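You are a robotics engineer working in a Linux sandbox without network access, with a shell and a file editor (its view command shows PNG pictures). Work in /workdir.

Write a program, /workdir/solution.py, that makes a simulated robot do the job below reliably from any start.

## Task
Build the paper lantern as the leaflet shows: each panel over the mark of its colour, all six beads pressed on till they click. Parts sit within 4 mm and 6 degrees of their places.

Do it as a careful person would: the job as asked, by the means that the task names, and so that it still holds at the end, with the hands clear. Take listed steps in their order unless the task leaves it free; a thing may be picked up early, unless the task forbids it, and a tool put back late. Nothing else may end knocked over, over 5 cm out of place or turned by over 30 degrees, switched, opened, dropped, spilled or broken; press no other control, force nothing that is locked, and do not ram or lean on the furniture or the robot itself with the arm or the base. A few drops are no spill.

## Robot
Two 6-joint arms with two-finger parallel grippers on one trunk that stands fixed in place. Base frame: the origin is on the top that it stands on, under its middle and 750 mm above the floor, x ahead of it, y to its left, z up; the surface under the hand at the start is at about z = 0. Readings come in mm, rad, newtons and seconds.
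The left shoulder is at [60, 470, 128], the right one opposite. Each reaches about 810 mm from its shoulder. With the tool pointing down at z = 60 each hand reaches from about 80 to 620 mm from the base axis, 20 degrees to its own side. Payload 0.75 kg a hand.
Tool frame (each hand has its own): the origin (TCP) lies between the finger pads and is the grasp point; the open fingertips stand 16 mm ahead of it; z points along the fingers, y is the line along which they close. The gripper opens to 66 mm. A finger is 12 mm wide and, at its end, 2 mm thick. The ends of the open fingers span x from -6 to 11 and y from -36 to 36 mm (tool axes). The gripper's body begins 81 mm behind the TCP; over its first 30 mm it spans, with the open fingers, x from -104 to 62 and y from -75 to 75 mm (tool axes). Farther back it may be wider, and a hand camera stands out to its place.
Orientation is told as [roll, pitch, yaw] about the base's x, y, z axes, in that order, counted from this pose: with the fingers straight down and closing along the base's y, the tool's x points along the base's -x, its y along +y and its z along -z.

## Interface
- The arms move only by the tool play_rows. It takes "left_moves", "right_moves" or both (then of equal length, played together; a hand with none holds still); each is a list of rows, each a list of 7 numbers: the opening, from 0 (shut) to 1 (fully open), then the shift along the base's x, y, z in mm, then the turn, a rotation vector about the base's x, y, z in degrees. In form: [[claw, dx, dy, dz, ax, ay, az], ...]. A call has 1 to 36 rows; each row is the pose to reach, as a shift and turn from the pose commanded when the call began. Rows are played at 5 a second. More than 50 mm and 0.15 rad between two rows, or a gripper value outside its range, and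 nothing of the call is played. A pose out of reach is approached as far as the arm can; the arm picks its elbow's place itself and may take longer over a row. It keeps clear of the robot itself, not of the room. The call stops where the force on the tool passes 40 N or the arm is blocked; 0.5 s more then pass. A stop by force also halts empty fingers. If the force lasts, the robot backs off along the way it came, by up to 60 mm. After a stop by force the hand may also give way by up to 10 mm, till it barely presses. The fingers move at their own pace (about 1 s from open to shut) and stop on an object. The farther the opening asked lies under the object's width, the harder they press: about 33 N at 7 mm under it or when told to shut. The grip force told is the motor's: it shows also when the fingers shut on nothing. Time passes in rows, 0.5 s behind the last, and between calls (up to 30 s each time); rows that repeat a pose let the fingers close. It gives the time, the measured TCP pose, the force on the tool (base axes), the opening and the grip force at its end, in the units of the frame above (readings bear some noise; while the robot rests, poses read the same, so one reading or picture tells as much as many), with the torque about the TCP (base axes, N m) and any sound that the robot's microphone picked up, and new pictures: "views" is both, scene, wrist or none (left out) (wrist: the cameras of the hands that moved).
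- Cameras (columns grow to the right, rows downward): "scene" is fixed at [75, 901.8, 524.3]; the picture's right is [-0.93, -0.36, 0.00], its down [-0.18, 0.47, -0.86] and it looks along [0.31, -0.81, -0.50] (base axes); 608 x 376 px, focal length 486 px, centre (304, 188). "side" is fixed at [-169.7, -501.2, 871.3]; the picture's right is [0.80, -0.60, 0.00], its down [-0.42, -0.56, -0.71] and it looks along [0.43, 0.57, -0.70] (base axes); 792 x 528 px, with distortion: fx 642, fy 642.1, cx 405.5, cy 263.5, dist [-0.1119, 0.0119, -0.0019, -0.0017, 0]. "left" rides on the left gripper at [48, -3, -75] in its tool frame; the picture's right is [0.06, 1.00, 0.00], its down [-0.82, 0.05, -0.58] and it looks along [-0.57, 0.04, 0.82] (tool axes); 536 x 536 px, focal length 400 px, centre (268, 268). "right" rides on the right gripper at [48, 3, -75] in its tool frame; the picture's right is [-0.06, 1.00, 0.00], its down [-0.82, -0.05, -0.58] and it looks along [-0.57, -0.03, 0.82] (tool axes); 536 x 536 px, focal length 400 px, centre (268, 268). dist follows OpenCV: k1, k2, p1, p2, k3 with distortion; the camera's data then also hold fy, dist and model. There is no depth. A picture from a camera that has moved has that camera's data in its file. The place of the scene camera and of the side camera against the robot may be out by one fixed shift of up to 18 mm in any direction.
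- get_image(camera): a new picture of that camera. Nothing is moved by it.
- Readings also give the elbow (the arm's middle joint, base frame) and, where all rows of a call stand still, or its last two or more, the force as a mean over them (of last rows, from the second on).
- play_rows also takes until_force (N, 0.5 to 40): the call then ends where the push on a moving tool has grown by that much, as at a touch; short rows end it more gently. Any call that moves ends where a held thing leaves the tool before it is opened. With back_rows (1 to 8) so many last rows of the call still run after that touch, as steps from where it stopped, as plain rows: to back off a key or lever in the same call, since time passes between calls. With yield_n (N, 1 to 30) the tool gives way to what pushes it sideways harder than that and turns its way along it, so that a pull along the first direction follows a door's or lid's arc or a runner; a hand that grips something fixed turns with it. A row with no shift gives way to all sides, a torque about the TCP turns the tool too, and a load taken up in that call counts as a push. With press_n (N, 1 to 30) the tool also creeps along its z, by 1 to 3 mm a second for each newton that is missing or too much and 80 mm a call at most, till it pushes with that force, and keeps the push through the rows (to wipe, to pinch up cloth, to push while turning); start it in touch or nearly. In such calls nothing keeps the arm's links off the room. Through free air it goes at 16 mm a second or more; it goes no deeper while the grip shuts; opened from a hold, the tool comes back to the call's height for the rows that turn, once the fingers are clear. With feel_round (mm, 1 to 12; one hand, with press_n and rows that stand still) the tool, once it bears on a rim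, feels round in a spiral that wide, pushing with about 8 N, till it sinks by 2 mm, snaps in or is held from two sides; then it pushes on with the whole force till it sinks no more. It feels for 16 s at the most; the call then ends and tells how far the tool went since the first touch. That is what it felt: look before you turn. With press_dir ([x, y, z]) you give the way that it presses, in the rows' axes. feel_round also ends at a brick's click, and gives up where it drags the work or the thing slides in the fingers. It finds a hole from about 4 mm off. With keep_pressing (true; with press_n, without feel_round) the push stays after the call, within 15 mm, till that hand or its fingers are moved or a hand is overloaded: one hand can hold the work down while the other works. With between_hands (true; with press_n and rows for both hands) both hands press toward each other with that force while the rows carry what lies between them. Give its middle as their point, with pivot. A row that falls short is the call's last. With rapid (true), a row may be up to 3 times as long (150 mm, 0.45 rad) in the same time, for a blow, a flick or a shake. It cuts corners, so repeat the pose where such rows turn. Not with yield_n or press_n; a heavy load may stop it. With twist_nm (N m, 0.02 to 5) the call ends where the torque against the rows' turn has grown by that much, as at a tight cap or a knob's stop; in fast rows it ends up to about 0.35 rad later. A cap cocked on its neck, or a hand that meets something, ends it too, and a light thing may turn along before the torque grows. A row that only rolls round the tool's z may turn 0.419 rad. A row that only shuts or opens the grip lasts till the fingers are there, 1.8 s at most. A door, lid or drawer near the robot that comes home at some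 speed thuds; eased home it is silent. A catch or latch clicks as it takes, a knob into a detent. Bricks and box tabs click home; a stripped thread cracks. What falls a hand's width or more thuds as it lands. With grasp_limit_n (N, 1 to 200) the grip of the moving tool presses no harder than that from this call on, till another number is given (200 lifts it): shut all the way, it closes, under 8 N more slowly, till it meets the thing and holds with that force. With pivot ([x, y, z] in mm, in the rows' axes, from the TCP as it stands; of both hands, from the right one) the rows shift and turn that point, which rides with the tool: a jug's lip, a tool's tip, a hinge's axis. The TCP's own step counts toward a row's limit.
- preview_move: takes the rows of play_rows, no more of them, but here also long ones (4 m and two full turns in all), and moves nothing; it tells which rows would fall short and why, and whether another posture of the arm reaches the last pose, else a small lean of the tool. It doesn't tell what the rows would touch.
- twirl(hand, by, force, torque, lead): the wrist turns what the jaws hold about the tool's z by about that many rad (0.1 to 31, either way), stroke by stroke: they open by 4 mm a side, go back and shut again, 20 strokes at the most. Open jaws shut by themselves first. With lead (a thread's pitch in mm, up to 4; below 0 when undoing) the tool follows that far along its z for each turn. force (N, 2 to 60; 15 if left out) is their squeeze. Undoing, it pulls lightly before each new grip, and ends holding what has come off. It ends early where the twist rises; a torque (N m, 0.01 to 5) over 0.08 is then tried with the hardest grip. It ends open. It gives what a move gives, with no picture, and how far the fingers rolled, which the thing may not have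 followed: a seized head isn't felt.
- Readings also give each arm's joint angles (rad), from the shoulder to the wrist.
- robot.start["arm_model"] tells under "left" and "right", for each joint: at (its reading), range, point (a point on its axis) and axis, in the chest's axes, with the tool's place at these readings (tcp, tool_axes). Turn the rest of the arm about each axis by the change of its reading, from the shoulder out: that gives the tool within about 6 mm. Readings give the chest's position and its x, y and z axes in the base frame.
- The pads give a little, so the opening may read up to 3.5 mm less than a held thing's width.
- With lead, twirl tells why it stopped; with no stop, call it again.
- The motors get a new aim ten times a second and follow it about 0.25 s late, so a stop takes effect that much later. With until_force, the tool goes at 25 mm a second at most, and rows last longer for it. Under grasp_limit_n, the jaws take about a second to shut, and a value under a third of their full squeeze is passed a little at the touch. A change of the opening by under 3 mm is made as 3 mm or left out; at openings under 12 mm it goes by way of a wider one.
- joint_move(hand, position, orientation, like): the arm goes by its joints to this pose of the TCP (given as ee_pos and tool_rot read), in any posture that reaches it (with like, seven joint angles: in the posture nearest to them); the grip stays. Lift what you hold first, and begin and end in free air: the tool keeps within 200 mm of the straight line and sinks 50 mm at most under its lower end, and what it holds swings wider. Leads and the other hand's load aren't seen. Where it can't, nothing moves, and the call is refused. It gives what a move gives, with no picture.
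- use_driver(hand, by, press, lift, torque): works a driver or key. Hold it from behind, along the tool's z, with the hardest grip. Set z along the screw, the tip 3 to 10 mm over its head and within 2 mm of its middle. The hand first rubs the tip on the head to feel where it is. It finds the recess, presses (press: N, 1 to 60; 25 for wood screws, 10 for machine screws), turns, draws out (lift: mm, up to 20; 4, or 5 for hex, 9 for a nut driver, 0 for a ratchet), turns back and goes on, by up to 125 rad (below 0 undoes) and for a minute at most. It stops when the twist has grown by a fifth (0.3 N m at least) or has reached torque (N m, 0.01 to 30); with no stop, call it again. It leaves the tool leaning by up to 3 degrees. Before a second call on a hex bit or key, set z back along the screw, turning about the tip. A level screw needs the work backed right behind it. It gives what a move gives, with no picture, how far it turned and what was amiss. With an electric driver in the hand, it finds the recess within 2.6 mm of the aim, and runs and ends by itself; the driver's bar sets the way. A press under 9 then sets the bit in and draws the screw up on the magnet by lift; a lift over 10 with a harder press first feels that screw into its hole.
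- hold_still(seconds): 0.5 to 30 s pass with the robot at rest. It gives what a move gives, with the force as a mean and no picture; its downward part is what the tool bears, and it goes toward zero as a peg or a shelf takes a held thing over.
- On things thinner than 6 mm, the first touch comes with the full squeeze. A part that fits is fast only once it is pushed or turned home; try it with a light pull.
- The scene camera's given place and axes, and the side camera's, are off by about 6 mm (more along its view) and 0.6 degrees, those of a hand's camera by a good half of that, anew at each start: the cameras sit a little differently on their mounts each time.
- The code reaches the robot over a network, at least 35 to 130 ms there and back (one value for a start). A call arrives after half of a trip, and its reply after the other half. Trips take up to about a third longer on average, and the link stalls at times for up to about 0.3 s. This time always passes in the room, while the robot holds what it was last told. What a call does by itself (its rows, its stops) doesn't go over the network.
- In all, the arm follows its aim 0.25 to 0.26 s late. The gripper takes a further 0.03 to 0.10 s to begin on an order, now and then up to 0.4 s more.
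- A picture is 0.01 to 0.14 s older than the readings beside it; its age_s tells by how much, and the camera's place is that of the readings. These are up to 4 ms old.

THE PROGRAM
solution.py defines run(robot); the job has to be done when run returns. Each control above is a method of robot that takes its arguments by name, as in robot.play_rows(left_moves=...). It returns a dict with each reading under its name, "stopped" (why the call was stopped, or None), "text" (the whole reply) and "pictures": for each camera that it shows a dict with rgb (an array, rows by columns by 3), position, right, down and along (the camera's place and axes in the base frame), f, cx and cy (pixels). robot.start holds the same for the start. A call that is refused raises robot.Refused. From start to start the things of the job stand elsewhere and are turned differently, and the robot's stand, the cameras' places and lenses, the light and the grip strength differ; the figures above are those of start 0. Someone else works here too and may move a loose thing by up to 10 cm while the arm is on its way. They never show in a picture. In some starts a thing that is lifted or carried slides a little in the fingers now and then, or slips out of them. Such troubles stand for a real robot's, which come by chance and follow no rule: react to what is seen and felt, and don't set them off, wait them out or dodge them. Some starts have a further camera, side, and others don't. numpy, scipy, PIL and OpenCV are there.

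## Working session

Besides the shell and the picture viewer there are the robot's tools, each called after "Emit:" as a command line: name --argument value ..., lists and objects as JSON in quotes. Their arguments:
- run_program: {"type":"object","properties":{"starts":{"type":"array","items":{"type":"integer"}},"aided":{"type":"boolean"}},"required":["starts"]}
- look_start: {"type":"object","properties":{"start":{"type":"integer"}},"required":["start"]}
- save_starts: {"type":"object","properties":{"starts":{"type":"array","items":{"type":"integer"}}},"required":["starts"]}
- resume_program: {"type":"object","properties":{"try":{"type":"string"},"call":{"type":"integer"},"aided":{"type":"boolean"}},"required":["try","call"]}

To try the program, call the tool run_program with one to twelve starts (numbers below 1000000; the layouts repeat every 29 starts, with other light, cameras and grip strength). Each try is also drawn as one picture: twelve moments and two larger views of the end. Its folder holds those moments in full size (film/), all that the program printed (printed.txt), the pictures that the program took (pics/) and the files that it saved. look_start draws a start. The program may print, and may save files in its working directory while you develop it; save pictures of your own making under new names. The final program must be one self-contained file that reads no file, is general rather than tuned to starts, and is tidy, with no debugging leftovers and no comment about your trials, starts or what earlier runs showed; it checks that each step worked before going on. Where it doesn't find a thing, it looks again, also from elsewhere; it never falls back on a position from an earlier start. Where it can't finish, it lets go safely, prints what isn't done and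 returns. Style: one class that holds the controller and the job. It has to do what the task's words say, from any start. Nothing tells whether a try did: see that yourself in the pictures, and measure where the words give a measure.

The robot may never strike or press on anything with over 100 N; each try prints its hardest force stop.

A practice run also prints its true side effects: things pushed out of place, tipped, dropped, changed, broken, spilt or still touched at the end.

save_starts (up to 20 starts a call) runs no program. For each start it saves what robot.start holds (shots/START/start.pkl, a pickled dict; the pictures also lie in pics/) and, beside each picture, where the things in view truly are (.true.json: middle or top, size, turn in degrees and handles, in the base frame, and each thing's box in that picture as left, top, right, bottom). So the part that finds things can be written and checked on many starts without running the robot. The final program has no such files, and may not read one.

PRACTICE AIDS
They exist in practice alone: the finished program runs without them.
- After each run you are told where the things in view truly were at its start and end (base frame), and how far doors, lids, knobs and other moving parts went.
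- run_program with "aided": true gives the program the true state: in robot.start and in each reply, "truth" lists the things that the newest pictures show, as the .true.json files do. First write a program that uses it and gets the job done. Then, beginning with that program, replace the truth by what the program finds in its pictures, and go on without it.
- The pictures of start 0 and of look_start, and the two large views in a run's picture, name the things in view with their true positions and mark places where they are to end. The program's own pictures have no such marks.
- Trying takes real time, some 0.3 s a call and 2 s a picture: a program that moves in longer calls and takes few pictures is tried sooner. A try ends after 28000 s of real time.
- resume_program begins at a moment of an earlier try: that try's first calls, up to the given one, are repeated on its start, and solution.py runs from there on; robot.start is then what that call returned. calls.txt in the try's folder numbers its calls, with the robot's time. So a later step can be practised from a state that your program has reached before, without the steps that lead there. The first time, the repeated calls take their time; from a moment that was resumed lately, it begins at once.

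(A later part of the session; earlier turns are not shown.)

```bash
cd /workdir && cat src/f_job.py src/z_tail.py; cat fake.py; cat t75.py; cat t76.py; cat t8.py
```

```text
    # ------------------------------------------------------------ the steps

    def on_base(self, seats):
        return [self.base.frame @ seat for seat in seats]

    def vacant(self, kind, places):
        """Of these places on the base, the one without such a part that is farthest from the left shoulder."""
        taken = [part.seat[:2, 3] for part in self.seated(kind)]
        places = [place for place in places if all(np.linalg.norm(place[:2] - spot) > 25 for spot in taken)]
        return max(places, key=lambda place: np.linalg.norm(apply(self.base.frame, place) - self.shoulder(self.left)))

    def find(self, kind, survey, colour=None):
        """The loose part of a kind that is nearest to the base, or another after a failure; looks if none is known."""
        for look in (False, True):
            if look:
                survey()
            parts = [part for part in self.loose(kind) if part.colour == colour]
            if parts:
                parts.sort(key=lambda part: (part.faint,
                                             apart(part.frame, self.base.frame) * (1 + tilt_of(part.frame) / 45)))
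                return parts[self.failures // 2 % len(parts)]
        raise RuntimeError(f"no {kind} found")

    def set_post(self):
        arm = self.left
        hole = self.vacant("post", [POST_CIRCLE * level(k * np.pi / 3) + HOLE_FLOOR * UP for k in range(6)])
        seats = [yawed(turn, hole) for turn in ALL_ROUND]
        if not arm.held:
            post = self.find("post", self.survey_posts)
            if tilt_of(post.frame) > 15:
                self.take_fallen_post(post, self.on_base(seats))
            else:
                holds = [(lean / 2, all_round(round_grasp(136, lean, 16))) for lean in (0, 10, 20)]
                self.take(arm, post, self.plan(arm, post, holds, self.on_base(seats))[1], 60, 45)
        looks = [(300, 0, 55)] if tilt_of(arm.hold) < 155 else []
        self.leave(arm, self.put(arm, seats, *looks))
        if looks:
            self.park(self.right)

    def set_candle(self):
        arm = self.left
        seats = [yawed(turn, BASE_TOP * UP) for turn in np.radians(np.arange(0, 360, 5))]
        if not arm.held:
            holds = [(cost, all_round(round_grasp(46, lean, 16, 0))) for cost, lean in enumerate((22, 30, -15))]
            self.take_upright(self.find("candle", self.survey_board), holds, self.on_base(seats), 60)
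        self.leave(arm, self.put(arm, seats))

    def set_roof(self):
        seats = [yawed(k * np.pi / 3, (HOLE_FLOOR + POST_SHOULDER) * UP) for k in range(6)]
        if not self.left.held and not self.right.held:
            self.park(self.left)
            self.survey_roof()
            self.survey_panels()
            holds = [(lean / 4, all_round(round_grasp(37, lean, 16, 0))) for lean in range(0, 70, 10)]
            plans = [(*self.plan(arm, self.roof, holds, self.on_base(seats)), arm) for arm in self.arms]
            _, grasp, arm = max(plans, key=lambda plan: plan[0])
            self.take(arm, self.roof, grasp, 70, 40)
        arm = self.left if self.left.held else self.right
        self.leave(arm, self.put(arm, seats, (350, -20, 55), (350, 25, 55)))
        self.park(self.right)
        views = self.see(self.left, self.roof.frame[:3, 3], (230, -40, 25), (230, 40, 25))
        fit = self.fit(self.roof, views, None, (7, 4, 2), (0.05, 0.05, 0.02, 3, 3, 9))
        self.roof.seat, self.roof.frame = inverse(self.base.frame) @ fit.frame, fit.frame

    def set_bead(self):
        arm = self.left
        pin = self.vacant("bead", [apply(self.roof.seat, POST_CIRCLE * level(k * np.pi / 3) + ROOF_THICK * UP)
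                                   for k in range(6)])
        seats = [yawed(turn, pin) for turn in ALL_ROUND]
        if not arm.held:
            holds = [(abs(lean) / 4, all_round(round_grasp(5, lean, 0), 5)) for lean in (0, 10, 20, -10, -20)]
            self.take_upright(self.find("bead", self.survey_board), holds, self.on_base(seats), 45)
        wanted = self.clicks + 1
        seat, bead = self.put(arm, seats), arm.held
        self.press_home(arm, (14, 20, 26, 32), wanted)
        self.leave(arm, seat)
        if self.clicks < wanted:
            self.thumb(bead, (22, 32))
        if len(self.seated("bead")) == 6:
            self.press_beads()

    def press_home(self, arm, forces, wanted):
        """Presses harder and harder till so many beads have clicked."""
        for force in forces:
            if self.clicks < wanted:
                self.push(arm, force)

    def thumb(self, bead, forces):
        """Presses on top of a bead with the shut fingertips."""
        arm, wanted = self.left, self.clicks + 1
        holds = [(lean / 4, all_round(round_grasp(19, lean, 0))) for lean in (0, 10, 20)]
        touch = self.plan(arm, bead, holds, None)[1]
        if touch is None:
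            raise RuntimeError("no room to press the bead")
        arm.claw = KINDS["bead"].spread / OPENING
        self.go(arm, raised(bead.frame @ touch, 40))
        tool = self.locate(bead, [self.look(arm)], (0.01, 0.01, 0.01, 4, 4, 1)).frame @ touch
        self.grip(arm, 0)
        self.settle(arm, raised(tool, 6), -UP, 16 * UP)
        self.slide(arm, raised(tool, -1), step=3.0, touching=True)
        self.press_home(arm, forces, wanted)
        self.slide(arm, raised(tool, 40))
        self.grip(arm, KINDS["bead"].spread)

    def press_beads(self):
        """Presses on one bead after the other till all have clicked."""
        for forces, bead in itertools.product(((22, 32), (38, 46)), self.seated("bead")):
            if self.clicks < 6:
                self.thumb(bead, forces)
        if self.clicks < 6:
            raise RuntimeError("a bead does not click")

    def set_panel(self):
        colour = ("red", "yellow", "green")[len(self.seated("panel")) // 2]
        place = self.vacant("panel", [SLOT_APOTHEM * level(side_angle(side)) for side in range(6)
                                      if self.colours[side] == colour])
        if not self.left.held and not self.right.held:
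            self.park(self.left)
            self.take_panel(colour)
        if self.left.held and (self.left.pinch is not KINDS["panel"] or self.left.hold[2, 2] > -0.85
                               or self.failures % 3 == 2):
            self.hand_over(self.left, EDGE, [grasp for _, grasps in self.edge_holds() for grasp in grasps])
        if self.right.held:
            self.hand_over(self.right, KINDS["panel"], [self.tab_grasp(offset, 15, 0.0, 1) for offset in (12, 15, 4)])
        self.insert_panel(np.arctan2(place[1], place[0]))

    # ------------------------------------------------------------ panels

    @staticmethod
    def tab_grasp(offset, lean, roll, depth):
        """A hand on a panel's tab, this far along it and leaning out over the nearer end."""
        return backed(tool_pose((0, offset, 143), -np.sign(offset) * np.pi / 2, np.radians(lean), roll), 16 - depth)

    @staticmethod
    def edge_holds():
        """Costs and grasps on a long edge of a panel."""
        return [(16 + abs(lean - 90) / 10 + abs(height - 70) / 10,
                 [backed(tool_pose((0, -12, height), np.pi / 2, np.radians(lean), roll), 16) for roll in (np.pi, 0)])
                for height in (70, 45, 95) for lean in (90, 110, 70, 130, 50)]

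    @staticmethod
    def wide_holds(cost, heights, depths, leans):
        """Costs and grasps across a panel's width, with the fingertips so deep beyond its middle."""
        return [(cost - depth + abs(lean - 90) / 10,
                 [backed(tool_pose(height * UP, 0, np.radians(lean), roll), 16 - depth)
                  for height in heights for roll in (0, np.pi)]) for depth in depths for lean in leans]

    def take_panel(self, colour):
        """Takes a panel of this colour: by a corner of its tab or, if it has fallen, wherever there is room."""
        self.find("panel", self.survey_panels, colour)
        ways = ((KINDS["panel"], [(abs(lean - 50), [self.tab_grasp(-21, lean, np.pi, 11)]) for lean in (50, 58, 44)]),
                (EDGE, self.edge_holds()), (TAB_ENDS, self.wide_holds(24, [150], (8, 4, 0), range(45, 136, 15))),
                (SIDES, self.wide_holds(30, (115, 70, 25), (7, 3, 1), range(60, 121, 15))))
        panels, plans = [panel for panel in self.loose("panel") if panel.colour == colour], []
        for panel, turn, arm, (pinch, holds) in itertools.product(panels, (0, np.pi), self.arms, ways):
            if pinch is KINDS["panel"] or tilt_of(panel.frame) > 12:
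                frame, panel.frame, panel.pinch = panel.frame, panel.frame @ yawed(turn), pinch
                score, grasp = self.plan(arm, panel, holds, None)
                luck = self.random.normal(0, 4) * (self.failures > 1)
                plans.append((score - 15 * (arm is self.left) + luck, grasp, arm, panel, panel.frame, pinch))
                panel.frame = frame
        _, grasp, arm, panel, panel.frame, panel.pinch = max(plans, key=lambda plan: plan[0])
        self.take(arm, panel, grasp, 50, 45)

    def meeting_pose(self, giver, grasp):
        """The panel's pose at which both hands have most room, the other one with this grasp; or None."""
        taker, other, best, best_score = self.other(giver), inverse(giver.hold), None, 10.0
        across = unit(grasp[:3, 2] - other[:3, 2]) * np.sign(self.shoulder(giver)[1])
        up = -unit(grasp[:3, 2] + other[:3, 2])
        between = pose([np.cross(across, up), across, up]) @ pose(None, -(grasp[:3, 3] + other[:3, 3]) / 2)
        for x, y, z, turn, roll in itertools.product((150, 200, 250), (-110, -60, -10, 40), (300, 340),
                                                     (-0.4, -0.2, 0, 0.2, 0.4), (0.3, 0, -0.3)):
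            frame = yawed(turn, (x, y, z)) @ pose(rotation((roll, 0, 0))) @ between
            postures = [self.posture(giver, frame @ other, spare=2.0), self.posture(taker, frame @ grasp, spare=2.0)]
            if all(q is not None for q in postures):
                room = min(self.clearances(giver, postures[0]).min(),
                           self.room(taker, self.balls(taker, postures[1])).min(), 35)
                score = room + 10 * min(q[2] for q in postures) - 5 * sum(abs(q[3]) for q in postures)
                if score > best_score:
                    best, best_score = frame, score
        return best

    def hand_over(self, giver, pinch, grasps):
        """Passes the panel to the other hand, which takes it with the first of these grasps that has room."""
        taker, panel = self.other(giver), giver.held
        self.park(taker)

        def room(option):
            grasp, hold = option
            theirs = placed_balls(hand_balls(round(giver.pinch.spread)), inverse(hold))
            ours = np.vstack([placed_balls(hand_balls(round(pinch.spread)), backed(grasp, back))
                              for back in (0, 25, 55)])
            return min((cdist(ours[:, :3], theirs[:, :3]) - ours[:, 3:] - theirs[:, 3]).min(), 3)

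        options = [(grasp, giver.hold @ yawed(turn)) for grasp in grasps for turn in (0, np.pi)]
        for grasp, giver.hold in sorted((option for option in options if room(option) > -2), key=room, reverse=True):
            frame = self.meeting_pose(giver, grasp)
            if frame is not None:
                break
        else:
            raise RuntimeError("no room to pass the panel over")
        self.go(giver, frame @ inverse(giver.hold))
        taker.claw, panel.pinch, views = pinch.spread / OPENING, pinch, []
        for beside in ((0, 55 * (-1) ** self.failures, -105), (0, 0, -55)):
            self.go(taker, panel.frame @ grasp @ pose(None, beside))
            views.append(self.look(taker))
        fit = self.locate(panel, views, (0.03, 0.05, 0.03, 4, 4, 4), backed(self.tool(giver), -12))
        if fit.share < 0.3:
            raise RuntimeError(f"the {taker.name} camera does not see the panel")
        giver.hold, panel.frame = inverse(self.tool(giver)) @ fit.frame, fit.frame
        self.close_on(taker, panel, fit.frame @ grasp)
        self.release(giver, -60 * self.tool(giver)[:3, 2])
        self.grip(giver, OPENING)

    def way_in(self, angle, flip, lean):
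        """A panel's poses from over a slot to its seat, leaning out of its plane at first.

        One corner goes in first and is drawn against its end of the slot, which leaves room for the other."""
        slot = (self.roof.frame @ yawed(angle - np.round(yaw_of(self.roof.seat) * 3 / np.pi) * np.pi / 3)
                @ yawed(flip, (SLOT_APOTHEM, 0, ROOF_THICK)))
        return [slot @ pose(rotation((0, np.radians(lean) * max(1 - depth / 90, 0), 0)))
                @ pose(rotation((-np.radians(tip), 0, 0)), (0, along, -depth))
                for depth, along, tip in ((-44, -6, 12), (-24, -6, 12), (-14, -3, 12), (-2, 3, 12), (2.5, 4.5, 4),
                                          (9, 4, 3), (17, 1, 1), (40, 0, 0), (65, 0, 0), (90, 0, 0), (120, 0, 0),
                                          (137, 0, 0))]

    def glide(self, arm, frames, step):
        """Takes what is held through these poses, in touch with things; False if it stays behind."""
        path = [arm.q]
        for frame in frames:
            path += self.line(arm, frame @ inverse(arm.hold), path[-1], step) or path[-1:]
        return self.follow(arm, path[1:], touching=True) and arm.held.frame[2, 3] - frames[-1][2, 3] < 4.5

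    def insert_panel(self, angle):
        """Slides the panel down through the roof's slot at this angle into the base's."""
        arm, panel = self.left, self.left.held
        scores = {(flip, lean): self.fitness(arm, [frame @ inverse(arm.hold) for frame in way[:1] + way[6:-1]],
                                             panel)[0] - abs(lean) / 3
                  for flip in (0, np.pi) for lean in range(-16, 17, 4) for way in [self.way_in(angle, flip, lean)]}
        manner = max(scores, key=scores.get)
        self.go(arm, self.way_in(angle, *manner)[0] @ inverse(arm.hold))
        for _ in range(3):
            self.slide(arm, self.way_in(angle, *manner)[1] @ inverse(arm.hold))
            self.aim(arm, (300, 35, 62), (300, -20, 62))
            way = self.way_in(angle, *manner)
            self.settle(arm, way[2] @ inverse(arm.hold), unit((way[3] - way[2])[:3, 3]), arm.hold[:3, 3], within=0.8)
            if self.glide(arm, way[3:7], 2.5):
                break
        else:
            self.slide(arm, way[0] @ inverse(arm.hold))
            raise RuntimeError("the panel does not enter the roof")
        self.glide(arm, way[7:-1], 10.0)
        pivot = way[-1] @ pose(None, 137 * UP)
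        for across, along in itertools.product((0, 2.5, -2.5), (-1, 1.5, -3.5, 4, -6)):
            swing = pivot @ pose(rotation((along / 128, -across / 128, 0))) @ inverse(pivot)
            if self.glide(arm, [swing @ way[-2], swing @ way[-1]], 5.0):
                return self.leave(arm, inverse(self.base.frame) @ way[-1])
            self.glide(arm, [swing @ way[-2]], 5.0)
        self.glide(arm, way[-3::-1], 10.0)
        raise RuntimeError("the panel does not enter the base")

    # ------------------------------------------------------------ the job

    def missing(self):
        """The steps of the leaflet that are not done yet, in their order."""
        steps = (("post", 6, self.set_post), ("candle", 1, self.set_candle), ("roof", 1, self.set_roof),
                 ("bead", 6, self.set_bead), ("panel", 6, self.set_panel))
        return ([(kind, step) for kind, count, step in steps if len(self.seated(kind)) < count]
                + [("click", self.press_beads)] * (self.clicks < 6))

    def recover(self, kind):
        """After a failed step: raises the hands, and doubts where the parts of that kind and the base are."""
        for arm in self.arms:
            self.send(arm, [arm.command])
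            room = self.clearances(arm, arm.q)
            path = self.line(arm, raised(self.tool(arm), 60)) or self.line(arm, raised(self.tool(arm), 30))
            if room.min() < 50 and path and self.clearances(arm, path[-1])[0] > min(room[0], 10):
                self.follow(arm, path)
            if not arm.held and arm.claw < 1:
                self.grip(arm, OPENING)
        if self.left.held and kind in ("bead", "candle") and self.failures % 2 == 0:
            self.put_back(self.left)
        if not self.left.held and not self.right.held:
            self.forget([part for part in self.loose(kind) if part is not self.roof])
        if self.calibrated and (self.doubted or self.failures == 3):
            self.find_lantern()

    def finish(self):
        """Sets down what a hand still holds, clears the hands and tells what is not done."""
        for arm in self.arms:
            try:
                if arm.held:
                    self.put_back(arm)
                self.park(arm)
            except self.troubles as trouble:
                self.report(trouble)
        undone = [f"the {kind}" + "s" * (kind not in ("candle", "roof")) for kind, _ in self.missing()]
        print("Not done: " + ", ".join(undone) if undone else "The lantern is built.")

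    def build(self):
        while self.missing() and self.failures < 8:
            kind, step = self.missing()[0]
            try:
                if self.failures:
                    self.recover(kind)
                if not self.calibrated:
                    self.start_up()
                    self.survey_base()
                step()
                self.failures = 0
            except self.troubles as trouble:
                self.report(trouble)
        self.finish()

    def report(self, trouble):
        """Counts a failed step and tells of it."""
        self.failures += 1
        print(f"At {self.reply['time']:.0f} s: {trouble}")


def run(robot):
    LanternBuilder(robot).build()
"""kinematic dry run: perfect arm, no pictures (fits return the belief)"""
from dev import *
from lantern import *
import time, traceback
class Fake(LanternBuilder):
    t=0; clicks=0
    def note(s,*a): print('  ',*a)
    def send(s,arm,cmds,**k):
        s.t+=len(cmds)+3; arm.command=cmds[-1]; arm.q=cmds[-1]-arm.sag-arm.lead; arm.opening=max(arm.claw*66,s.width(arm))
        if arm.held: arm.held.frame=s.tool(arm)@arm.hold
        return True
    def width(s,arm):
        if arm.claw>0: return 0
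        tip=apply(s.tool(arm),(0,0,10)); p=min([p for p in s.parts if p.kind in KINDS],key=lambda p:distance(p.shape,p.frame,tip[None])[0]); return (arm.pinch if arm.held else p.pinch).width-1.5
    def settle(s,arm,target,*a,**k):
        q=s.posture(arm,target,arm.q,spare=0.)
        if q is None: raise RuntimeError('settle out of reach')
        arm.lead=np.zeros(6); s.send(arm,[q+arm.sag]*20); return 0
    def look(s,arm): return {'cam':s.camera(arm),'arm':arm,'q':arm.q,'f':400}
    def fit(s,part,views,frame=None,*a,**k): return Record(frame=part.frame if frame is None else frame,share=.8,good=200,looked=200)
    def push(s,*a): s.clicks+=1
    def let_bead_go(s,arm): pass
    def is_shown(s,*a): return True
    def allowed(s,arm,path,op,m=3):
        S=s.shoulder(arm)
        for q in path:
            T=s.tool(arm,q); B=apply(T,[(x,y,z) for x,y,z in [(a*39,b*75,-62) for a in(-1,1) for b in (-1,0,1)]+[(0,b*(op/2+25),14) for b in (-1,0,1)]]); r=np.hypot(*(B[:,:2]-S[:2]).T)
            if (r[B[:,2]<100]<100).any(): return False
        return True
    def identify(s,part):
        n=len(s.see(s.left,apply(part.frame,9*UP),(150,0,12),(150,-60,42),(150,60,42)))
        if n<3: print('only',n,'views')
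        return True
    def report(s,t): print('TROUBLE',t,' < '.join(reversed([l.split(' in ')[-1].strip() for l in traceback.format_exc().split('\n') if l.startswith('  File')])))
    def sight_base(s,v): return True
    def take(s,arm,p,g,*a):
        if g is None:
            c=apply(p.frame,9*UP); print('no grasp',p.kind,c.round(),'r',round(np.hypot(c[0]-60,c[1]-470)),p.frame[:3,2].round(2),sorted((round(distance(q.shape,q.frame,c[None])[0]),q.kind) for q in s.parts if q is not p)[:4])
        super().take(arm,p,g,*a)
    def rearrange(s,p): t=tilt_of(p.frame); c=time.process_time(); super().rearrange(p); print('rearranged',p.kind,round(t),'->',round(tilt_of(p.frame)),'cpu %.0f'%(time.process_time()-c))
def fake(run,name='end'):
    b=state(run,name); b.__class__=Fake; del b.note
    for p in b.parts: p.shape=SHAPES[p.kind]; p.pinch=KINDS.get(p.kind); p.faint=False
    for a in b.arms: a.pinch=a.held and a.held.pinch
    b.fell=np.zeros(3); b.clicks=len(b.seated('bead'))
    b.random=np.random.default_rng(0); b.colours=tuple(b.colours)
    return b
def _go(s,arm,target):
    try: LanternBuilder.go(s,arm,target)
    except RuntimeError:
        q=s.posture(arm,target); print('GO FAIL',arm.name,s.tool(arm)[:3,3],target[:3,3],s.clearances(arm,arm.q),q is not None and s.clearances(arm,q),arm.q,q); raise
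Fake.go=_go
import sys; n=int(sys.argv[1]); sys.argv=['x']
from t8 import *
class D2(Dry):
    k=0
    def plan(s,arm,part,holds,seats):
        r=super().plan(arm,part,holds,seats)
        if part.kind=='bead': print('  plan',part.frame[:3,3].round(),part.frame[:3,2].round(2),'%.1f'%r[0],'seat',seats and seats[0][:3,3].round(),seats and round(tilt_of(seats[0])))
        return r
    def rearrange(s,p):
        s.k+=1
        if s.k==5: pickle.dump({k:v for k,v in s.__dict__.items() if k not in('robot','troubles')},open('runs/072_start223/dry.pkl','wb')); print([(q.kind,q.frame[:3,3].round()) for q in s.parts if q.kind in('bead','board','cup','base')]); sys.exit()
        super().rearrange(p)
st=pickle.load(open(f'/workdir/shots/{n}/start.pkl','rb')); b=D2(Record(start=st,Refused=KeyboardInterrupt)); b.things=things(n); b.n=n; b.build()
from fake import *
b=fake('072_start223','dry'); p=min(b.loose('bead'),key=lambda p:np.linalg.norm(p.frame[:2,3]-(309,356))); a=b.left
seats=b.spare_seats(p,False)
def approach(grasp):
    frames = [backed(p.frame @ grasp, back) for back in (0, 20, 50)]
    return frames + [raised(frames[-1], 50)]
for lean in range(-70,71,10):
    G=list(b.ranked(a,p,all_round(round_grasp(9,lean,3.5)),approach))[:3]
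    print(lean,[(round(s,1),round(180-tilt_of(p.frame@g)),round(b.best_seat(a,p,inverse(g),seats)[0],1)) for s,g in G])
again=round_grasp(9,50,4)
for s in b.spare_seats(p,True)[::24]: print(s[:3,2].round(2),b.fitness(a,[backed(s@again,k) for k in (0,50)],p)[0],b.fitness(a,[backed(s@again,k) for k in (0,20,50)]+[raised(backed(s@again,50),50)],p)[0])
"""whole-job dry run on a true layout"""
from fake import *
import json,glob
def things(n):
    T={}
    for f in glob.glob(f'/workdir/shots/{n}/pics/*.true.json'):
        for t in json.load(open(f))['things']: T[t['name'],tuple(t['centre'])]=t
    return list(T.values())
class Dry(Fake):
    def T(s,name): return [t for t in s.things if name in t['name']]
    def fr(s,t,h,extra=0):
        F=yawed(np.radians(t['yaw']+extra))@pose(rotation((0,np.radians(t.get('tilt',0)),0))); return shifted(F,np.array(t['centre'])-h*F[:3,2])
    def sight_base(s,v):
        if not s.base: s.base=s.add_part('base',s.fr(s.T('base')[0],20)); s.colours=('red','yellow','green')*2
        return True
    def sight_roof(s,v,m):
        s.roof=s.roof or s.add_part('roof',s.fr(s.T('roof')[0],22)); return True
    def survey_posts(s):
        for t in s.T('post'): s.add_part('post',s.fr(t,82)); s.add_part('cup',s.fr(t,82))
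        s.floors['left']=85.
    def survey_board(s):
        assert not s.board,'second survey'
        c=np.mean([t['centre'] for t in s.T('post')],0); s.board=s.add_part('board',pose(None,(c[0]-100,c[1],0))); s.floors['left']=30.
        s.add_part('candle',s.fr(s.T('candle')[0],34))
        for t in s.T('bead'): s.add_part('bead',s.fr(t,9.5))
        if BEADS: s.forget(s.loose('bead')[1:])
        r=np.random.default_rng(s.n)
        while len(s.loose('bead'))<6:
            p=np.array([r.uniform(190,400),c[1]+r.uniform(-100,100),8]); tilt=r.choice([0,0,0,86,125,154])
            if min(distance(q.shape,q.frame,p[None]+9*UP)[0] for q in s.parts if q is not s.board)>16: s.add_part('bead',s.fr(dict(yaw=r.uniform(0,360),tilt=tilt,centre=p+9.5*UP),9.5))
    def survey_panels(s):
        if not s.loose('panel'):
            for t in s.T('panel'): t['tilt']=0; F=s.fr(t,76,90); s.add_part('panel',F,t['name'].split()[0]); s.add_part('rack',F)
        s.floors['right']=60.
    def start_up(s):
        for a,l in zip(s.arms,LENS): a.lens=l
        super().start_up()
BEADS=0
LENS=[a.lens for a in state('025_start0').arms]
if __name__=="__main__":
  pass
for n in map(int,sys.argv[1:]) if __name__=="__main__" else []:
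    st=pickle.load(open(f'/workdir/shots/{n}/start.pkl','rb')); b=Dry(Record(start=st,Refused=KeyboardInterrupt)); b.things=things(n); b.n=n
    c=time.process_time(); print('== layout',n,len(b.T('post')),len(b.T('panel')))
    try: b.build()
    except Exception: print(traceback.format_exc()[-600:])
    print('rows/5',b.t//5,'cpu %.0f'%(time.process_time()-c),flush=True)
```

```bash
cd /workdir && cat src/a_head.py src/d_find.py
```

```text
"""Builds the paper lantern: posts, candle, roof, beads, then the red, yellow and green panels."""
import functools
import itertools
import re
from types import SimpleNamespace as Record

import cv2
import numpy as np
from scipy.sparse.csgraph import dijkstra
from scipy.spatial import ConvexHull
from scipy.spatial.distance import cdist
from scipy.spatial.transform import Rotation

JOINTS = [0, 1, 3, 4, 5, 6]
UP = np.array([0.0, 0.0, 1.0])
OPENING = 66.0
BAND = np.array([4.0, 10.0, 8.0, 3.5, 3.5, 4.0]) / 1000    # half the dead band of each joint, rad
SAG = np.array([6.0, 20.0, 28.0, 8.0, 16.0, 8.0]) / 1000    # the most that each joint hangs off its command, rad
REACH = np.array([400.0, 450.0, 400.0, 200.0, 250.0, 120.0])    # about how far each joint swings the hand, mm / rad
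STIFFNESS = np.array([43.0, 265.0, 227.0, 10.4, 37.0, 10.4]) * 1000    # of each joint, N mm / rad
FINGERTIP = np.array([2.4, 0.0, 16.0])    # the middle of the shut fingers' end, in the tool frame
FINGER = np.array([(7.5, -0.5, 17), (7.5, 3.5, 17), (-7, -0.5, 17), (19, 22, -30), (17, 70, -45),
                   (-15, 70, -55), (-33, 4, -55)])    # what hides the hand camera's view
AREAS = {"left": (250, 900), "middle": (20, 250), "right": (-900, 20)}    # strips of the table, by y

# The kit, in mm. A part's frame has its origin under its middle; a hexagon has a corner on x.
BASE_TOP = 32.0
POST_CIRCLE = 82.0
SLOT_APOTHEM = 71.0
ROOF_THICK = 8.0
BOARD_TOP = 8.0
HOLE_FLOOR = 8.0
POST_SHOULDER = 143.5

# For each kind: its width in the grip, the fingers' gap around it, how far the hand may be off as it grips, the height
# of its middle, the height over its seat at which the seat takes it, and that up to which the way down is narrow.
KINDS = {"post": Record(width=12.0, spread=34.0, play=8.0, middle=82.0, engage=24.0, above=44.0),
         "candle": Record(width=37.8, spread=54.0, play=6.0, middle=24.0, engage=8.0, above=90.0),
         "roof": Record(width=26.0, spread=48.0, play=9.0, middle=8.0, engage=20.5, above=45.0),
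         "bead": Record(width=17.8, spread=27.0, play=5.0, middle=9.0, engage=12.5, above=40.0),
         "panel": Record(width=12.0, spread=26.0, play=6.0, middle=76.0, engage=138.0, above=0.0)}
TAB_ENDS = Record(width=56.0, spread=OPENING, play=8.0)    # more ways to pinch a panel
SIDES = Record(width=61.0, spread=OPENING, play=8.0)
EDGE = Record(width=5.0, spread=26.0, play=8.0)
POOR = -20.0    # the fitness under which a grasp is a last resort
ALL_ROUND = np.radians(np.arange(0, 360, 15))

# Colour weights that are higher inside a feature than around it.
TINT = {"red": (1.0, -0.6, -0.4), "yellow": (0.3, 0.7, -0.8), "green": (-0.6, 1.0, -0.2),
        "gold": (0.55, 0.1, -1.0), "dark": (-0.4, -0.3, -0.3), "any": (0.0, 0.0, 0.0)}
# The hue, how far it may be off, and the saturations from which the colour is possible and sure.
HUES = {"bead": (40, 20, 0.55, 0.8), "red": (2, 13, 0.42, 0.56), "yellow": (55, 17, 0.31, 0.41),
        "green": (130, 40, 0.2, 0.34)}


# ---------------------------------------------------------------- geometry

def pose(rot=None, pos=(0, 0, 0)):
    out = np.eye(4)
    out[:3, 3] = pos
    if rot is not None:
        out[:3, :3] = rot
    return out


def rotation(vector):
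    return cv2.Rodrigues(np.asarray(vector, float))[0]


def rotvec(rot):
    return Rotation.from_matrix(rot[:3, :3]).as_rotvec()


def yawed(angle, pos=(0, 0, 0)):
    return pose(rotation(UP * angle), pos)


def yaw_of(frame):
    return np.arctan2(frame[1, 0], frame[0, 0])


def inverse(frame):
    return pose(frame[:3, :3].T, -frame[:3, :3].T @ frame[:3, 3])


def apply(frame, points):
    return np.asarray(points, float) @ frame[:3, :3].T + frame[:3, 3]


def shifted(frame, shift):
    return pose(frame[:3, :3], frame[:3, 3] + shift)


def raised(frame, height):
    return shifted(frame, UP * height)


def backed(frame, distance):
    """The tool's pose drawn back along its fingers."""
    return shifted(frame, -distance * frame[:3, 2])


def nudged(frame, step):
    """The frame turned about its own origin by step[:3] and shifted by step[3:]."""
    return pose(rotation(step[:3]) @ frame[:3, :3], frame[:3, 3] + step[3:])


def gap(start, end):
    """The step that nudges start into end."""
    return np.r_[rotvec(end[:3, :3] @ start[:3, :3].T), end[:3, 3] - start[:3, 3]]


def apart(first, second):
    return np.linalg.norm(first[:3, 3] - second[:3, 3])


def unit(vectors):
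    return vectors / np.maximum(np.linalg.norm(vectors, axis=-1, keepdims=True), 1e-9)


def wrap(angle, period=2 * np.pi):
    return (angle + period / 2) % period - period / 2


def level(angle):
    return np.array([np.cos(angle), np.sin(angle), 0.0])


def tool_pose(pos, heading, lean=0.0, roll=0.0):
    """Fingers down, then leaning out along the heading; at roll 0 the camera is behind them."""
    rot = rotation(UP * heading) @ rotation([0, -lean, 0]) @ np.diag([-1.0, 1.0, -1.0])
    return pose(rot @ rotation(UP * roll), pos)


def pointing(axis, pos):
    """The frame at pos with its z along the axis and its y level."""
    return yawed(np.arctan2(axis[1], axis[0]), pos) @ pose(rotation((0, np.arccos(np.clip(axis[2], -1, 1)), 0)))


def all_round(frame, step=15):
    """The frame turned to all sides, in steps of so many degrees, about the z axis that it is given in."""
    return [yawed(turn) @ frame for turn in np.radians(np.arange(0, 360, step))]


def round_grasp(height, lean, depth, off=FINGERTIP[0]):
    """The hand on a round part, leaning so many degrees. Its fingertips reach so deep beyond that height on
    the part's axis, which lies so far off the tool's axis."""
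    return tool_pose(height * UP, 0, np.radians(lean)) @ pose(None, (-off, 0, depth - FINGERTIP[2]))


def tilt_of(frame):
    return np.degrees(np.arccos(np.clip(frame[2, 2], -1, 1)))


def lever(point, origin):
    """Maps a (turn, shift) step about origin to the same step about point."""
    out = np.eye(6)
    out[3:, :3] = np.cross(np.eye(3), point - origin).T
    return out


# ---------------------------------------------------------------- shapes
# A shape is a list of convex pieces, each a cloud of points in the part's frame.

def turned(*profile):
    """A solid of revolution with these (radius, height) corners."""
    spokes = np.array([level(a) for a in np.arange(48) * np.pi / 24])
    return np.vstack([radius * spokes + height * UP for radius, height in profile])


def block(half_x, half_y, low, high):
    return np.array(list(itertools.product((-half_x, half_x), (-half_y, half_y), (low, high))), float)


def hexagon(apothem, low, high):
    return np.array([apothem / np.cos(np.pi / 6) * level(k * np.pi / 3) + z * UP
                     for k in range(6) for z in (low, high)])


SHAPES = {
    "base": [hexagon(85, 0, BASE_TOP), turned((24.2, BASE_TOP), (24.2, 40))],
    "post": [turned((4.2, 0), (6, 2), (6, 143.5)), turned((3, 143.5), (3, 160), (1.2, 164))],
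    "cup": [turned((11, 0), (11, 20))],
    "candle": [turned((18, 0), (19, 0.9), (19.1, 48.1), (18.2, 49.6)),
               turned((2.1, 46), (4, 52.4), (3.8, 57.8), (0.7, 68))],
    "roof": [hexagon(84.8, 0, ROOF_THICK), turned((13, 20), (13, 39), (8, 44))],
    "bead": [turned((7.5, 0), (8.6, 2.4), (8.9, 6), (8.9, 9), (8.7, 12.2), (7.5, 15.2), (5.5, 17.2), (3, 18.5),
                    (0.5, 19))],
    "panel": [block(2.5, 30.5, 0, 138), block(6, 28, 138, 152)],
    "rack": [block(9, 36, 0, 25)],
    "board": [block(155, 110, 0, BOARD_TOP)],
    "foot": [block(92, 42, 0, 12), block(42, 92, 0, 12), turned((94, 0), (94, 12)), turned((68, 12), (68, 90)),
             turned((55, 90), (55, 190))],
    "pole": [turned((50, -200), (50, 400))]}
LOOSE = (1.0, 1.0, 1.0, 99, 99, 99)    # slacks for a fit: any pose, or a level one at its height
LEVEL = (1e-4, 1e-4, 0.2, 20, 20, 1)


def distance(shape, frame, points):
    """How far each point is from the round or boxed bounds of the shape's pieces."""
    local, nearest = apply(inverse(frame), points), np.inf
    for piece in shape:
        low, high = piece.min(0), piece.max(0)
        outside = np.maximum(local - high, low - local)
        if len(piece) > 8:
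            outside[..., 0] = np.linalg.norm(local[..., :2], axis=-1) - high[0]
            outside = outside[..., ::2]
        nearest = np.minimum(nearest, np.linalg.norm(np.maximum(outside, 0), axis=-1)
                             + np.minimum(outside.max(-1), 0))
    return nearest


@functools.lru_cache
def hand_balls(opening):
    """Balls (x, y, z, radius) in the tool frame that fill the hand."""
    balls = [(52, 0, -80, 15), (30, 0, -82, 12), (-40, 0, -122, 20), (-64, 0, -117, 26), (-83, 0, -110, 26)]
    balls += [(0, 0, z, 31) for z in range(-110, -215, -25)]
    balls += [(x, y, -80, 13) for x in (-6, 6) for y in np.linspace(-64, 64, 9)]
    for z, thick in ((14.5, 3), (10, 5), (4, 7.5), (-4, 11), (-15, 16), (-28, 21), (-43, 26), (-58, 22)):
        radius = thick / 2
        balls += [(x, side * (opening / 2 + radius), z, radius) for side in (-1, 1)
                  for x in np.linspace(0.41 * z - 9.2 + radius, 11.8 - 0.24 * z - radius, 3)]
    return np.array(balls, float)


def placed_balls(balls, frame):
    return np.c_[apply(frame, balls[:, :3]), balls[:, 3]]


def skin(shape):
    """Small balls all over a shape."""
    points = np.vstack([np.linspace(first, second, int(np.linalg.norm(second - first) / 12) + 2)
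                        for piece in shape
                        for first, second in itertools.combinations(piece[::6 if len(piece) > 12 else 1], 2)])
    cells = np.unique(np.floor(points / 13), axis=0, return_index=True)[1]
    return np.c_[points[cells], np.full(len(cells), 1.0)]


SKINS = {kind: skin(SHAPES[kind]) for kind in ("post", "candle", "roof", "bead", "panel")}
PLANES = {kind: [np.unique(ConvexHull(piece[::4 if len(piece) > 12 else 1]).equations.round(3), axis=0)
                 for piece in shape] for kind, shape in SHAPES.items()}
BOUNDS = {kind: (UP * shape[-1][:, 2].max() / 2,
                 np.linalg.norm(np.vstack(shape) - UP * shape[-1][:, 2].max() / 2, axis=1).max() + 1)
          for kind, shape in SHAPES.items()}


def covered(kind, frame, eye, points):
    """Which points a part hides from an eye."""
    eye, points = apply(inverse(frame), eye), apply(inverse(frame), points)
    rays = points - eye - 2.5 * unit(points - eye)
    hidden = np.zeros(len(points), bool)
    for planes in PLANES[kind]:
        rate = rays @ planes[:, :3].T + 1e-9
        cross = (0.6 - planes[:, 3] - planes[:, :3] @ eye) / rate
        hidden |= np.where(rate < 0, cross, 0).max(1) < np.where(rate > 0, cross, 1).min(1).clip(max=1)
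    return hidden

    # ------------------------------------------------------------ finding the parts

    def park(self, arm):
        side = np.sign(self.shoulder(arm)[1])
        self.go(arm, tool_pose((300, 400 * side, 360 if arm.held else 300), 0.0))
        if not arm.held and arm.claw < 1:
            self.grip(arm, OPENING)

    def beside_base(self, x, y):
        """Where a search begins: at x, and y to the left of the base; elsewhere after failures."""
        return (x, self.base.frame[1, 3] + y, 0) + 70 * (self.failures > 1) * level(2.4 * self.failures)

    def start_up(self):
        """Raises the hands and learns where their cameras ride."""
        for arm in self.arms:
            self.send(arm, [arm.command] * 2)
            self.look(arm)
        self.park(self.right)
        self.park(self.left)

    def survey_base(self):
        """Finds the base, and calibrates both arms on it."""
        for middle in ((260, 160, 20), (300, 60, 20), (300, 280, 20), (380, 160, 20)):
            if any(self.sight_base(view) for view in self.see(self.left, middle, (400, 0, 15))):
                break
        else:
            raise RuntimeError("base not found")
        self.floors["middle"] = 30.0
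        looks = ((self.left, ((260, 0, 5), (250, 60, 25, 40), (250, 70, 20, -30), (300, 0, 45), (250, -60, 25, 30),
                              (260, -70, 15, -50), (210, 0, 10))),
                 (self.right, ((300, 0, 45), (330, -25, 45, 40), (330, 25, 45, -40))))
        for arm, arm_looks in looks:
            seen = sum(self.sight_base(view) for look in arm_looks
                       for view in self.see(arm, apply(self.base.frame, 20 * UP), look))
            self.park(arm)
            if seen <= len(arm_looks) / 2:
                raise RuntimeError(f"the {arm.name} camera does not see the base")
        self.calibrated = True

    def find_lantern(self):
        """Looks for the lantern again; a hand that holds something looks past its fingertips."""
        top = (self.seated("roof") or [self.base])[0]
        for arm in self.arms:
            self.park(arm)
        for arm in self.arms:
            views = (view for turn, slant in ((0, 15), (40, 35), (-40, 35))
                     for view in self.see(arm, top.frame[:3, 3], (360, turn, slant, 0, 0.45 if arm.held else 0.12)))
            seen = any(self.sight_base(view) if top is self.base else self.sight_roof(view, top.frame[:3, 3])
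                       for view in views)
            self.park(arm)
            if seen:
                break
        self.doubted = False

    def survey_posts(self):
        """Finds the posts that stand in their cups."""
        self.forget(self.loose("post"))
        wanted = 6 - len(self.seated("post"))
        middle = self.beside_base(430, 265) + BOARD_TOP * UP
        self.floors["left"] = 175.0
        views = self.see(self.left, middle + 72 * UP, (340, 0, 35), (330, 45, 35), (330, -45, 35))
        guesses = scan(views, functools.partial(outline, SHAPES["post"], spacing=8), pose(None, middle), (100, 160))
        for score, frame in guesses[:20]:
            fit = fit_pose(views, post_model, frame, (4, 2), (0.02, 0.02, 0.001, 9, 9, 3))
            posts = self.loose("post")
            if len(posts) < wanted and score + fit.share > 1.0 and all(apart(frame, post.frame) > 35 for post in posts):
                self.add_part("post", fit.frame)
                self.forget([cup for cup in self.loose("cup") if apart(cup.frame, fit.frame) < 30])
                self.add_part("cup", pose(None, (*fit.frame[:2, 3], BOARD_TOP)))
        if len(self.loose("post")) < wanted and self.fell.any():
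            self.search_fallen("post")
        if len(self.loose("post")) == wanted:
            self.floors["left"] = 85.0

    def survey_board(self):
        """Finds the board and the places near it that look like the candle and the beads."""
        self.forget(self.loose("candle") + self.loose("bead"))
        self.floors["left"] = 85.0
        middle = self.beside_base(320, 270)
        looks = ((-110, -110, 30, 12), (-120, 20, 0, -10), (-100, 150, -30, 12), (60, 150, 0, 12), (0, 0, 0, 12),
                 (60, -110, 0, 12))
        views = [view for x, y, turn, slant in looks
                 for view in self.see(self.left, middle + (x, y, 10), (330, turn, slant, 0, 0.2))]
        about = self.board.frame[:3, 3] if self.board else middle + (20, 0, 0)
        guesses = [scan(views, MODELS["board"][::3], yawed(turn, about), (60, 80), 3.0)[0]
                   for turn in (-0.07, -0.035, 0, 0.035, 0.07)]
        fit = self.fit(self.board, views, max(guesses, key=lambda guess: guess[0])[1], (8, 4, 2),
                       (1e-4, 1e-4, 0.1, 20, 20, 0.1), MODELS["board"])
        if fit.share < 0.3:
            raise RuntimeError("board not found")
        self.board = self.board or self.add_part("board", fit.frame)
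        self.board.frame = fit.frame
        for kind, wanted, radius, height in (("candle", 1, 19, 35), ("bead", 6, 9, 14)):
            found = spots(views, kind, middle + height * UP, (220, 260), radius, self.hidden)
            found = sorted(((score - self.doubt(spot), spot) for score, spot in found), key=lambda item: -item[0])
            for score, spot in found[:wanted - len(self.seated(kind))]:
                self.add_part(kind, pose(None, spot - KINDS[kind].middle * UP)).faint = score < 0.3
        self.floors["left"] = 30.0

    def doubt(self, spot):
        """How much a find here is to be doubted: on a cup or an earlier false find, at the lantern or the leaflet."""
        decoys = np.array(self.decoys + [cup.frame[:3, 3] for cup in self.loose("cup")])
        at_lantern = np.linalg.norm(spot[:2] - self.base.frame[:2, 3]) < 130
        return 0.3 * ((cdist([spot[:2]], decoys[:, :2]) < 18).sum() + at_lantern + (spot[0] > 520))

    def identify(self, part):
        """Looks closely at a candle or a bead for how it stands or lies; False if none is there."""
        is_bead, kind = part.kind == "bead", KINDS[part.kind]
        spot, near = apply(part.frame, kind.middle * UP), 150 if is_bead else 200
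        views = self.see(self.left, spot, (near, 0, 12), (near, -60, 42), (near, 60, 42))
        if not views:
            return False
        if np.ptp([view["cam"][:3, 3] for view in views], axis=0).max() < near / 2:
            views += self.see(self.left, spot, (near, 0, -30))
        spot = meeting(views, part.kind, spot, kind.width / 2)
        axes = tipped_axes((1.5, 10), (2.2, 8), (2.8, 3)) if is_bead else tipped_axes((0.26, 4), (1.57, 12))
        for give in (9, 0.3):
            starts = [pointing(axis, spot - kind.middle * axis) for axis in axes]
            starts += [pointing(axis, spot * (1, 1, 0) + (4 + kind.middle) * UP - kind.middle * axis)
                       for axis in axes if axis[2] > 0.9]
            fits = [self.fit(part, views, start, (12, 8, 5, 3, 2, 2), (0.3, 0.3, 0.3, 9, 9, give),
                             about=pose(None, spot)) for start in starts]
            fit = max(fits, key=lambda fit: fit.share + is_bead * 0.2 * hole_evidence(views, fit.frame))
            sunk, spot = -apply(fit.frame, part.shape[0])[:, 2].min(), apply(fit.frame, kind.middle * UP)
            if sunk < 1.5:
                break
            spot = on_level(views[0], project(views[0], spot), spot[2] + sunk)
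        if is_bead and tilt_of(fit.frame) < 14:
            fit = self.fit(part, views, pose(None, fit.frame[:3, 3]), (4, 2, 2), (1e-4, 1e-4, 1e-4, 9, 9, 9))
        if not self.is_shown(part, views, fit):
            self.decoys.append(part.frame[:3, 3])
            return False
        part.frame = pointing(fit.frame[:3, 2], fit.frame[:3, 3])
        return True

    def survey_roof(self):
        """Finds the roof with the right hand's camera."""
        arm, seen = self.right, 0
        known = self.roof and self.failures < 2
        middle = self.roof.frame[:3, 3] if known else self.beside_base(225, -310) + BOARD_TOP * UP
        for look in ((380, 0, 12), (270, 0, 5), (270, 60, 20, 40), (270, -50, 25, -30), (270, -60, 15, 40),
                     (280, 10, 40)):
            if any(self.sight_roof(view, middle) for view in self.see(arm, middle + ROOF_THICK * UP, look)):
                middle, seen = self.roof.frame[:3, 3], seen + 1
        if seen < 3:
            raise RuntimeError("roof not found")

    def survey_panels(self):
        """Finds the panels that stand in their racks; if some are missing, it looks from further places."""
        self.forget(self.loose("panel"))
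        self.floors["right"] = 175.0
        self.park(self.right)
        for shift in ((0, 0, 0), (-40, 60, 0), (-40, -60, 0)):
            middle = self.beside_base(428, -290) + shift + BOARD_TOP * UP
            views = self.see(self.right, middle + 140 * UP, (250, 0, 25), (250, -45, 30), (250, 40, 30), (200, 0, 10))
            for frame, colour in find_panels(views, middle, (100, 140)):
                known = self.loose("panel") + self.seated("panel")
                if sum(panel.colour == colour for panel in known) < 2 and all(apart(frame, panel.frame) > 35
                                                                              for panel in known):
                    panel = self.add_part("panel", frame, colour)
                    panel.frame = self.fit(panel, views, None, (4, 2), (0.03, 0.03, 0.1, 4, 4, 1)).frame
                    self.forget([rack for rack in self.loose("rack") if apart(rack.frame, frame) < 30])
                    self.add_part("rack", frame)
            if len(self.loose("panel") + self.seated("panel")) == 6:
                break
        self.park(self.right)
        self.floors["right"] = 30.0
        for colour in dict.fromkeys(self.colours):
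            known = sum(panel.colour == colour for panel in self.loose("panel") + self.seated("panel"))
            if known < 2 and self.search_fallen("panel", colour) and known < 1:
                self.search_fallen("panel", colour)

    def search_fallen(self, kind, colour=None):
        """Searches the table for a post or a panel that does not stand, first where something last fell."""
        part = self.new_part(kind, np.eye(4), colour)
        places = sorted(map(np.array, itertools.product((170, 400), (-200, 0, 250, 500), [30])),
                        key=lambda place: np.linalg.norm(place - self.fell))
        for place in places:
            arm = self.left if place[1] > 0 else self.right
            views = [with_evidence(view, part, self.parts)
                     for view in self.see(arm, place, (420, 0, 15), (420, 40, 30))]
            frame, share = fallen_pose(views, part, place, (170, 170, 25), self.random)
            found = share > 0.25 and self.identify_fallen(arm, part, frame[:3, 3])
            self.park(arm)
            if found:
                self.parts.append(part)
                return True
        return False

    def identify_fallen(self, arm, part, spot):
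        """Looks closely for how a post or a panel lies at the spot; False if none is there."""
        views = [with_evidence(view, part, self.parts)
                 for view in self.see(arm, spot, (320, 0, 10), (320, -50, 35), (320, 50, 35))]
        frame, share = fallen_pose(views, part, spot, (50, 50, 30), self.random)
        steps = [(turn, 0) for turn in (0, -0.15, 0.15)] + [(0, shift) for shift in (-8, 8)]
        starts = [frame @ pose(rotation((flip + turn, 0, 0))) @ pose(None, (shift - KINDS[part.kind].middle) * UP)
                  for turn, shift in steps for flip in (0, np.pi)]
        fit = max((self.fit(part, views, start, (12, 8, 5, 3, 2), (0.2, 0.2, 0.2, 9, 9, 9)) for start in starts),
                  key=lambda fit: fit.share * min(fit.good / 150, 1) + 0.15 * ends_shown(views, part, fit.frame))
        part.frame = raised(fit.frame, max(0, -apply(fit.frame, np.vstack(part.shape))[:, 2].min()))
        if part.kind == "post":
            part.frame = pointing(part.frame[:3, 2], part.frame[:3, 3])
        return share > 0.25 and fit.share > 0.38 and fit.good > 70
```

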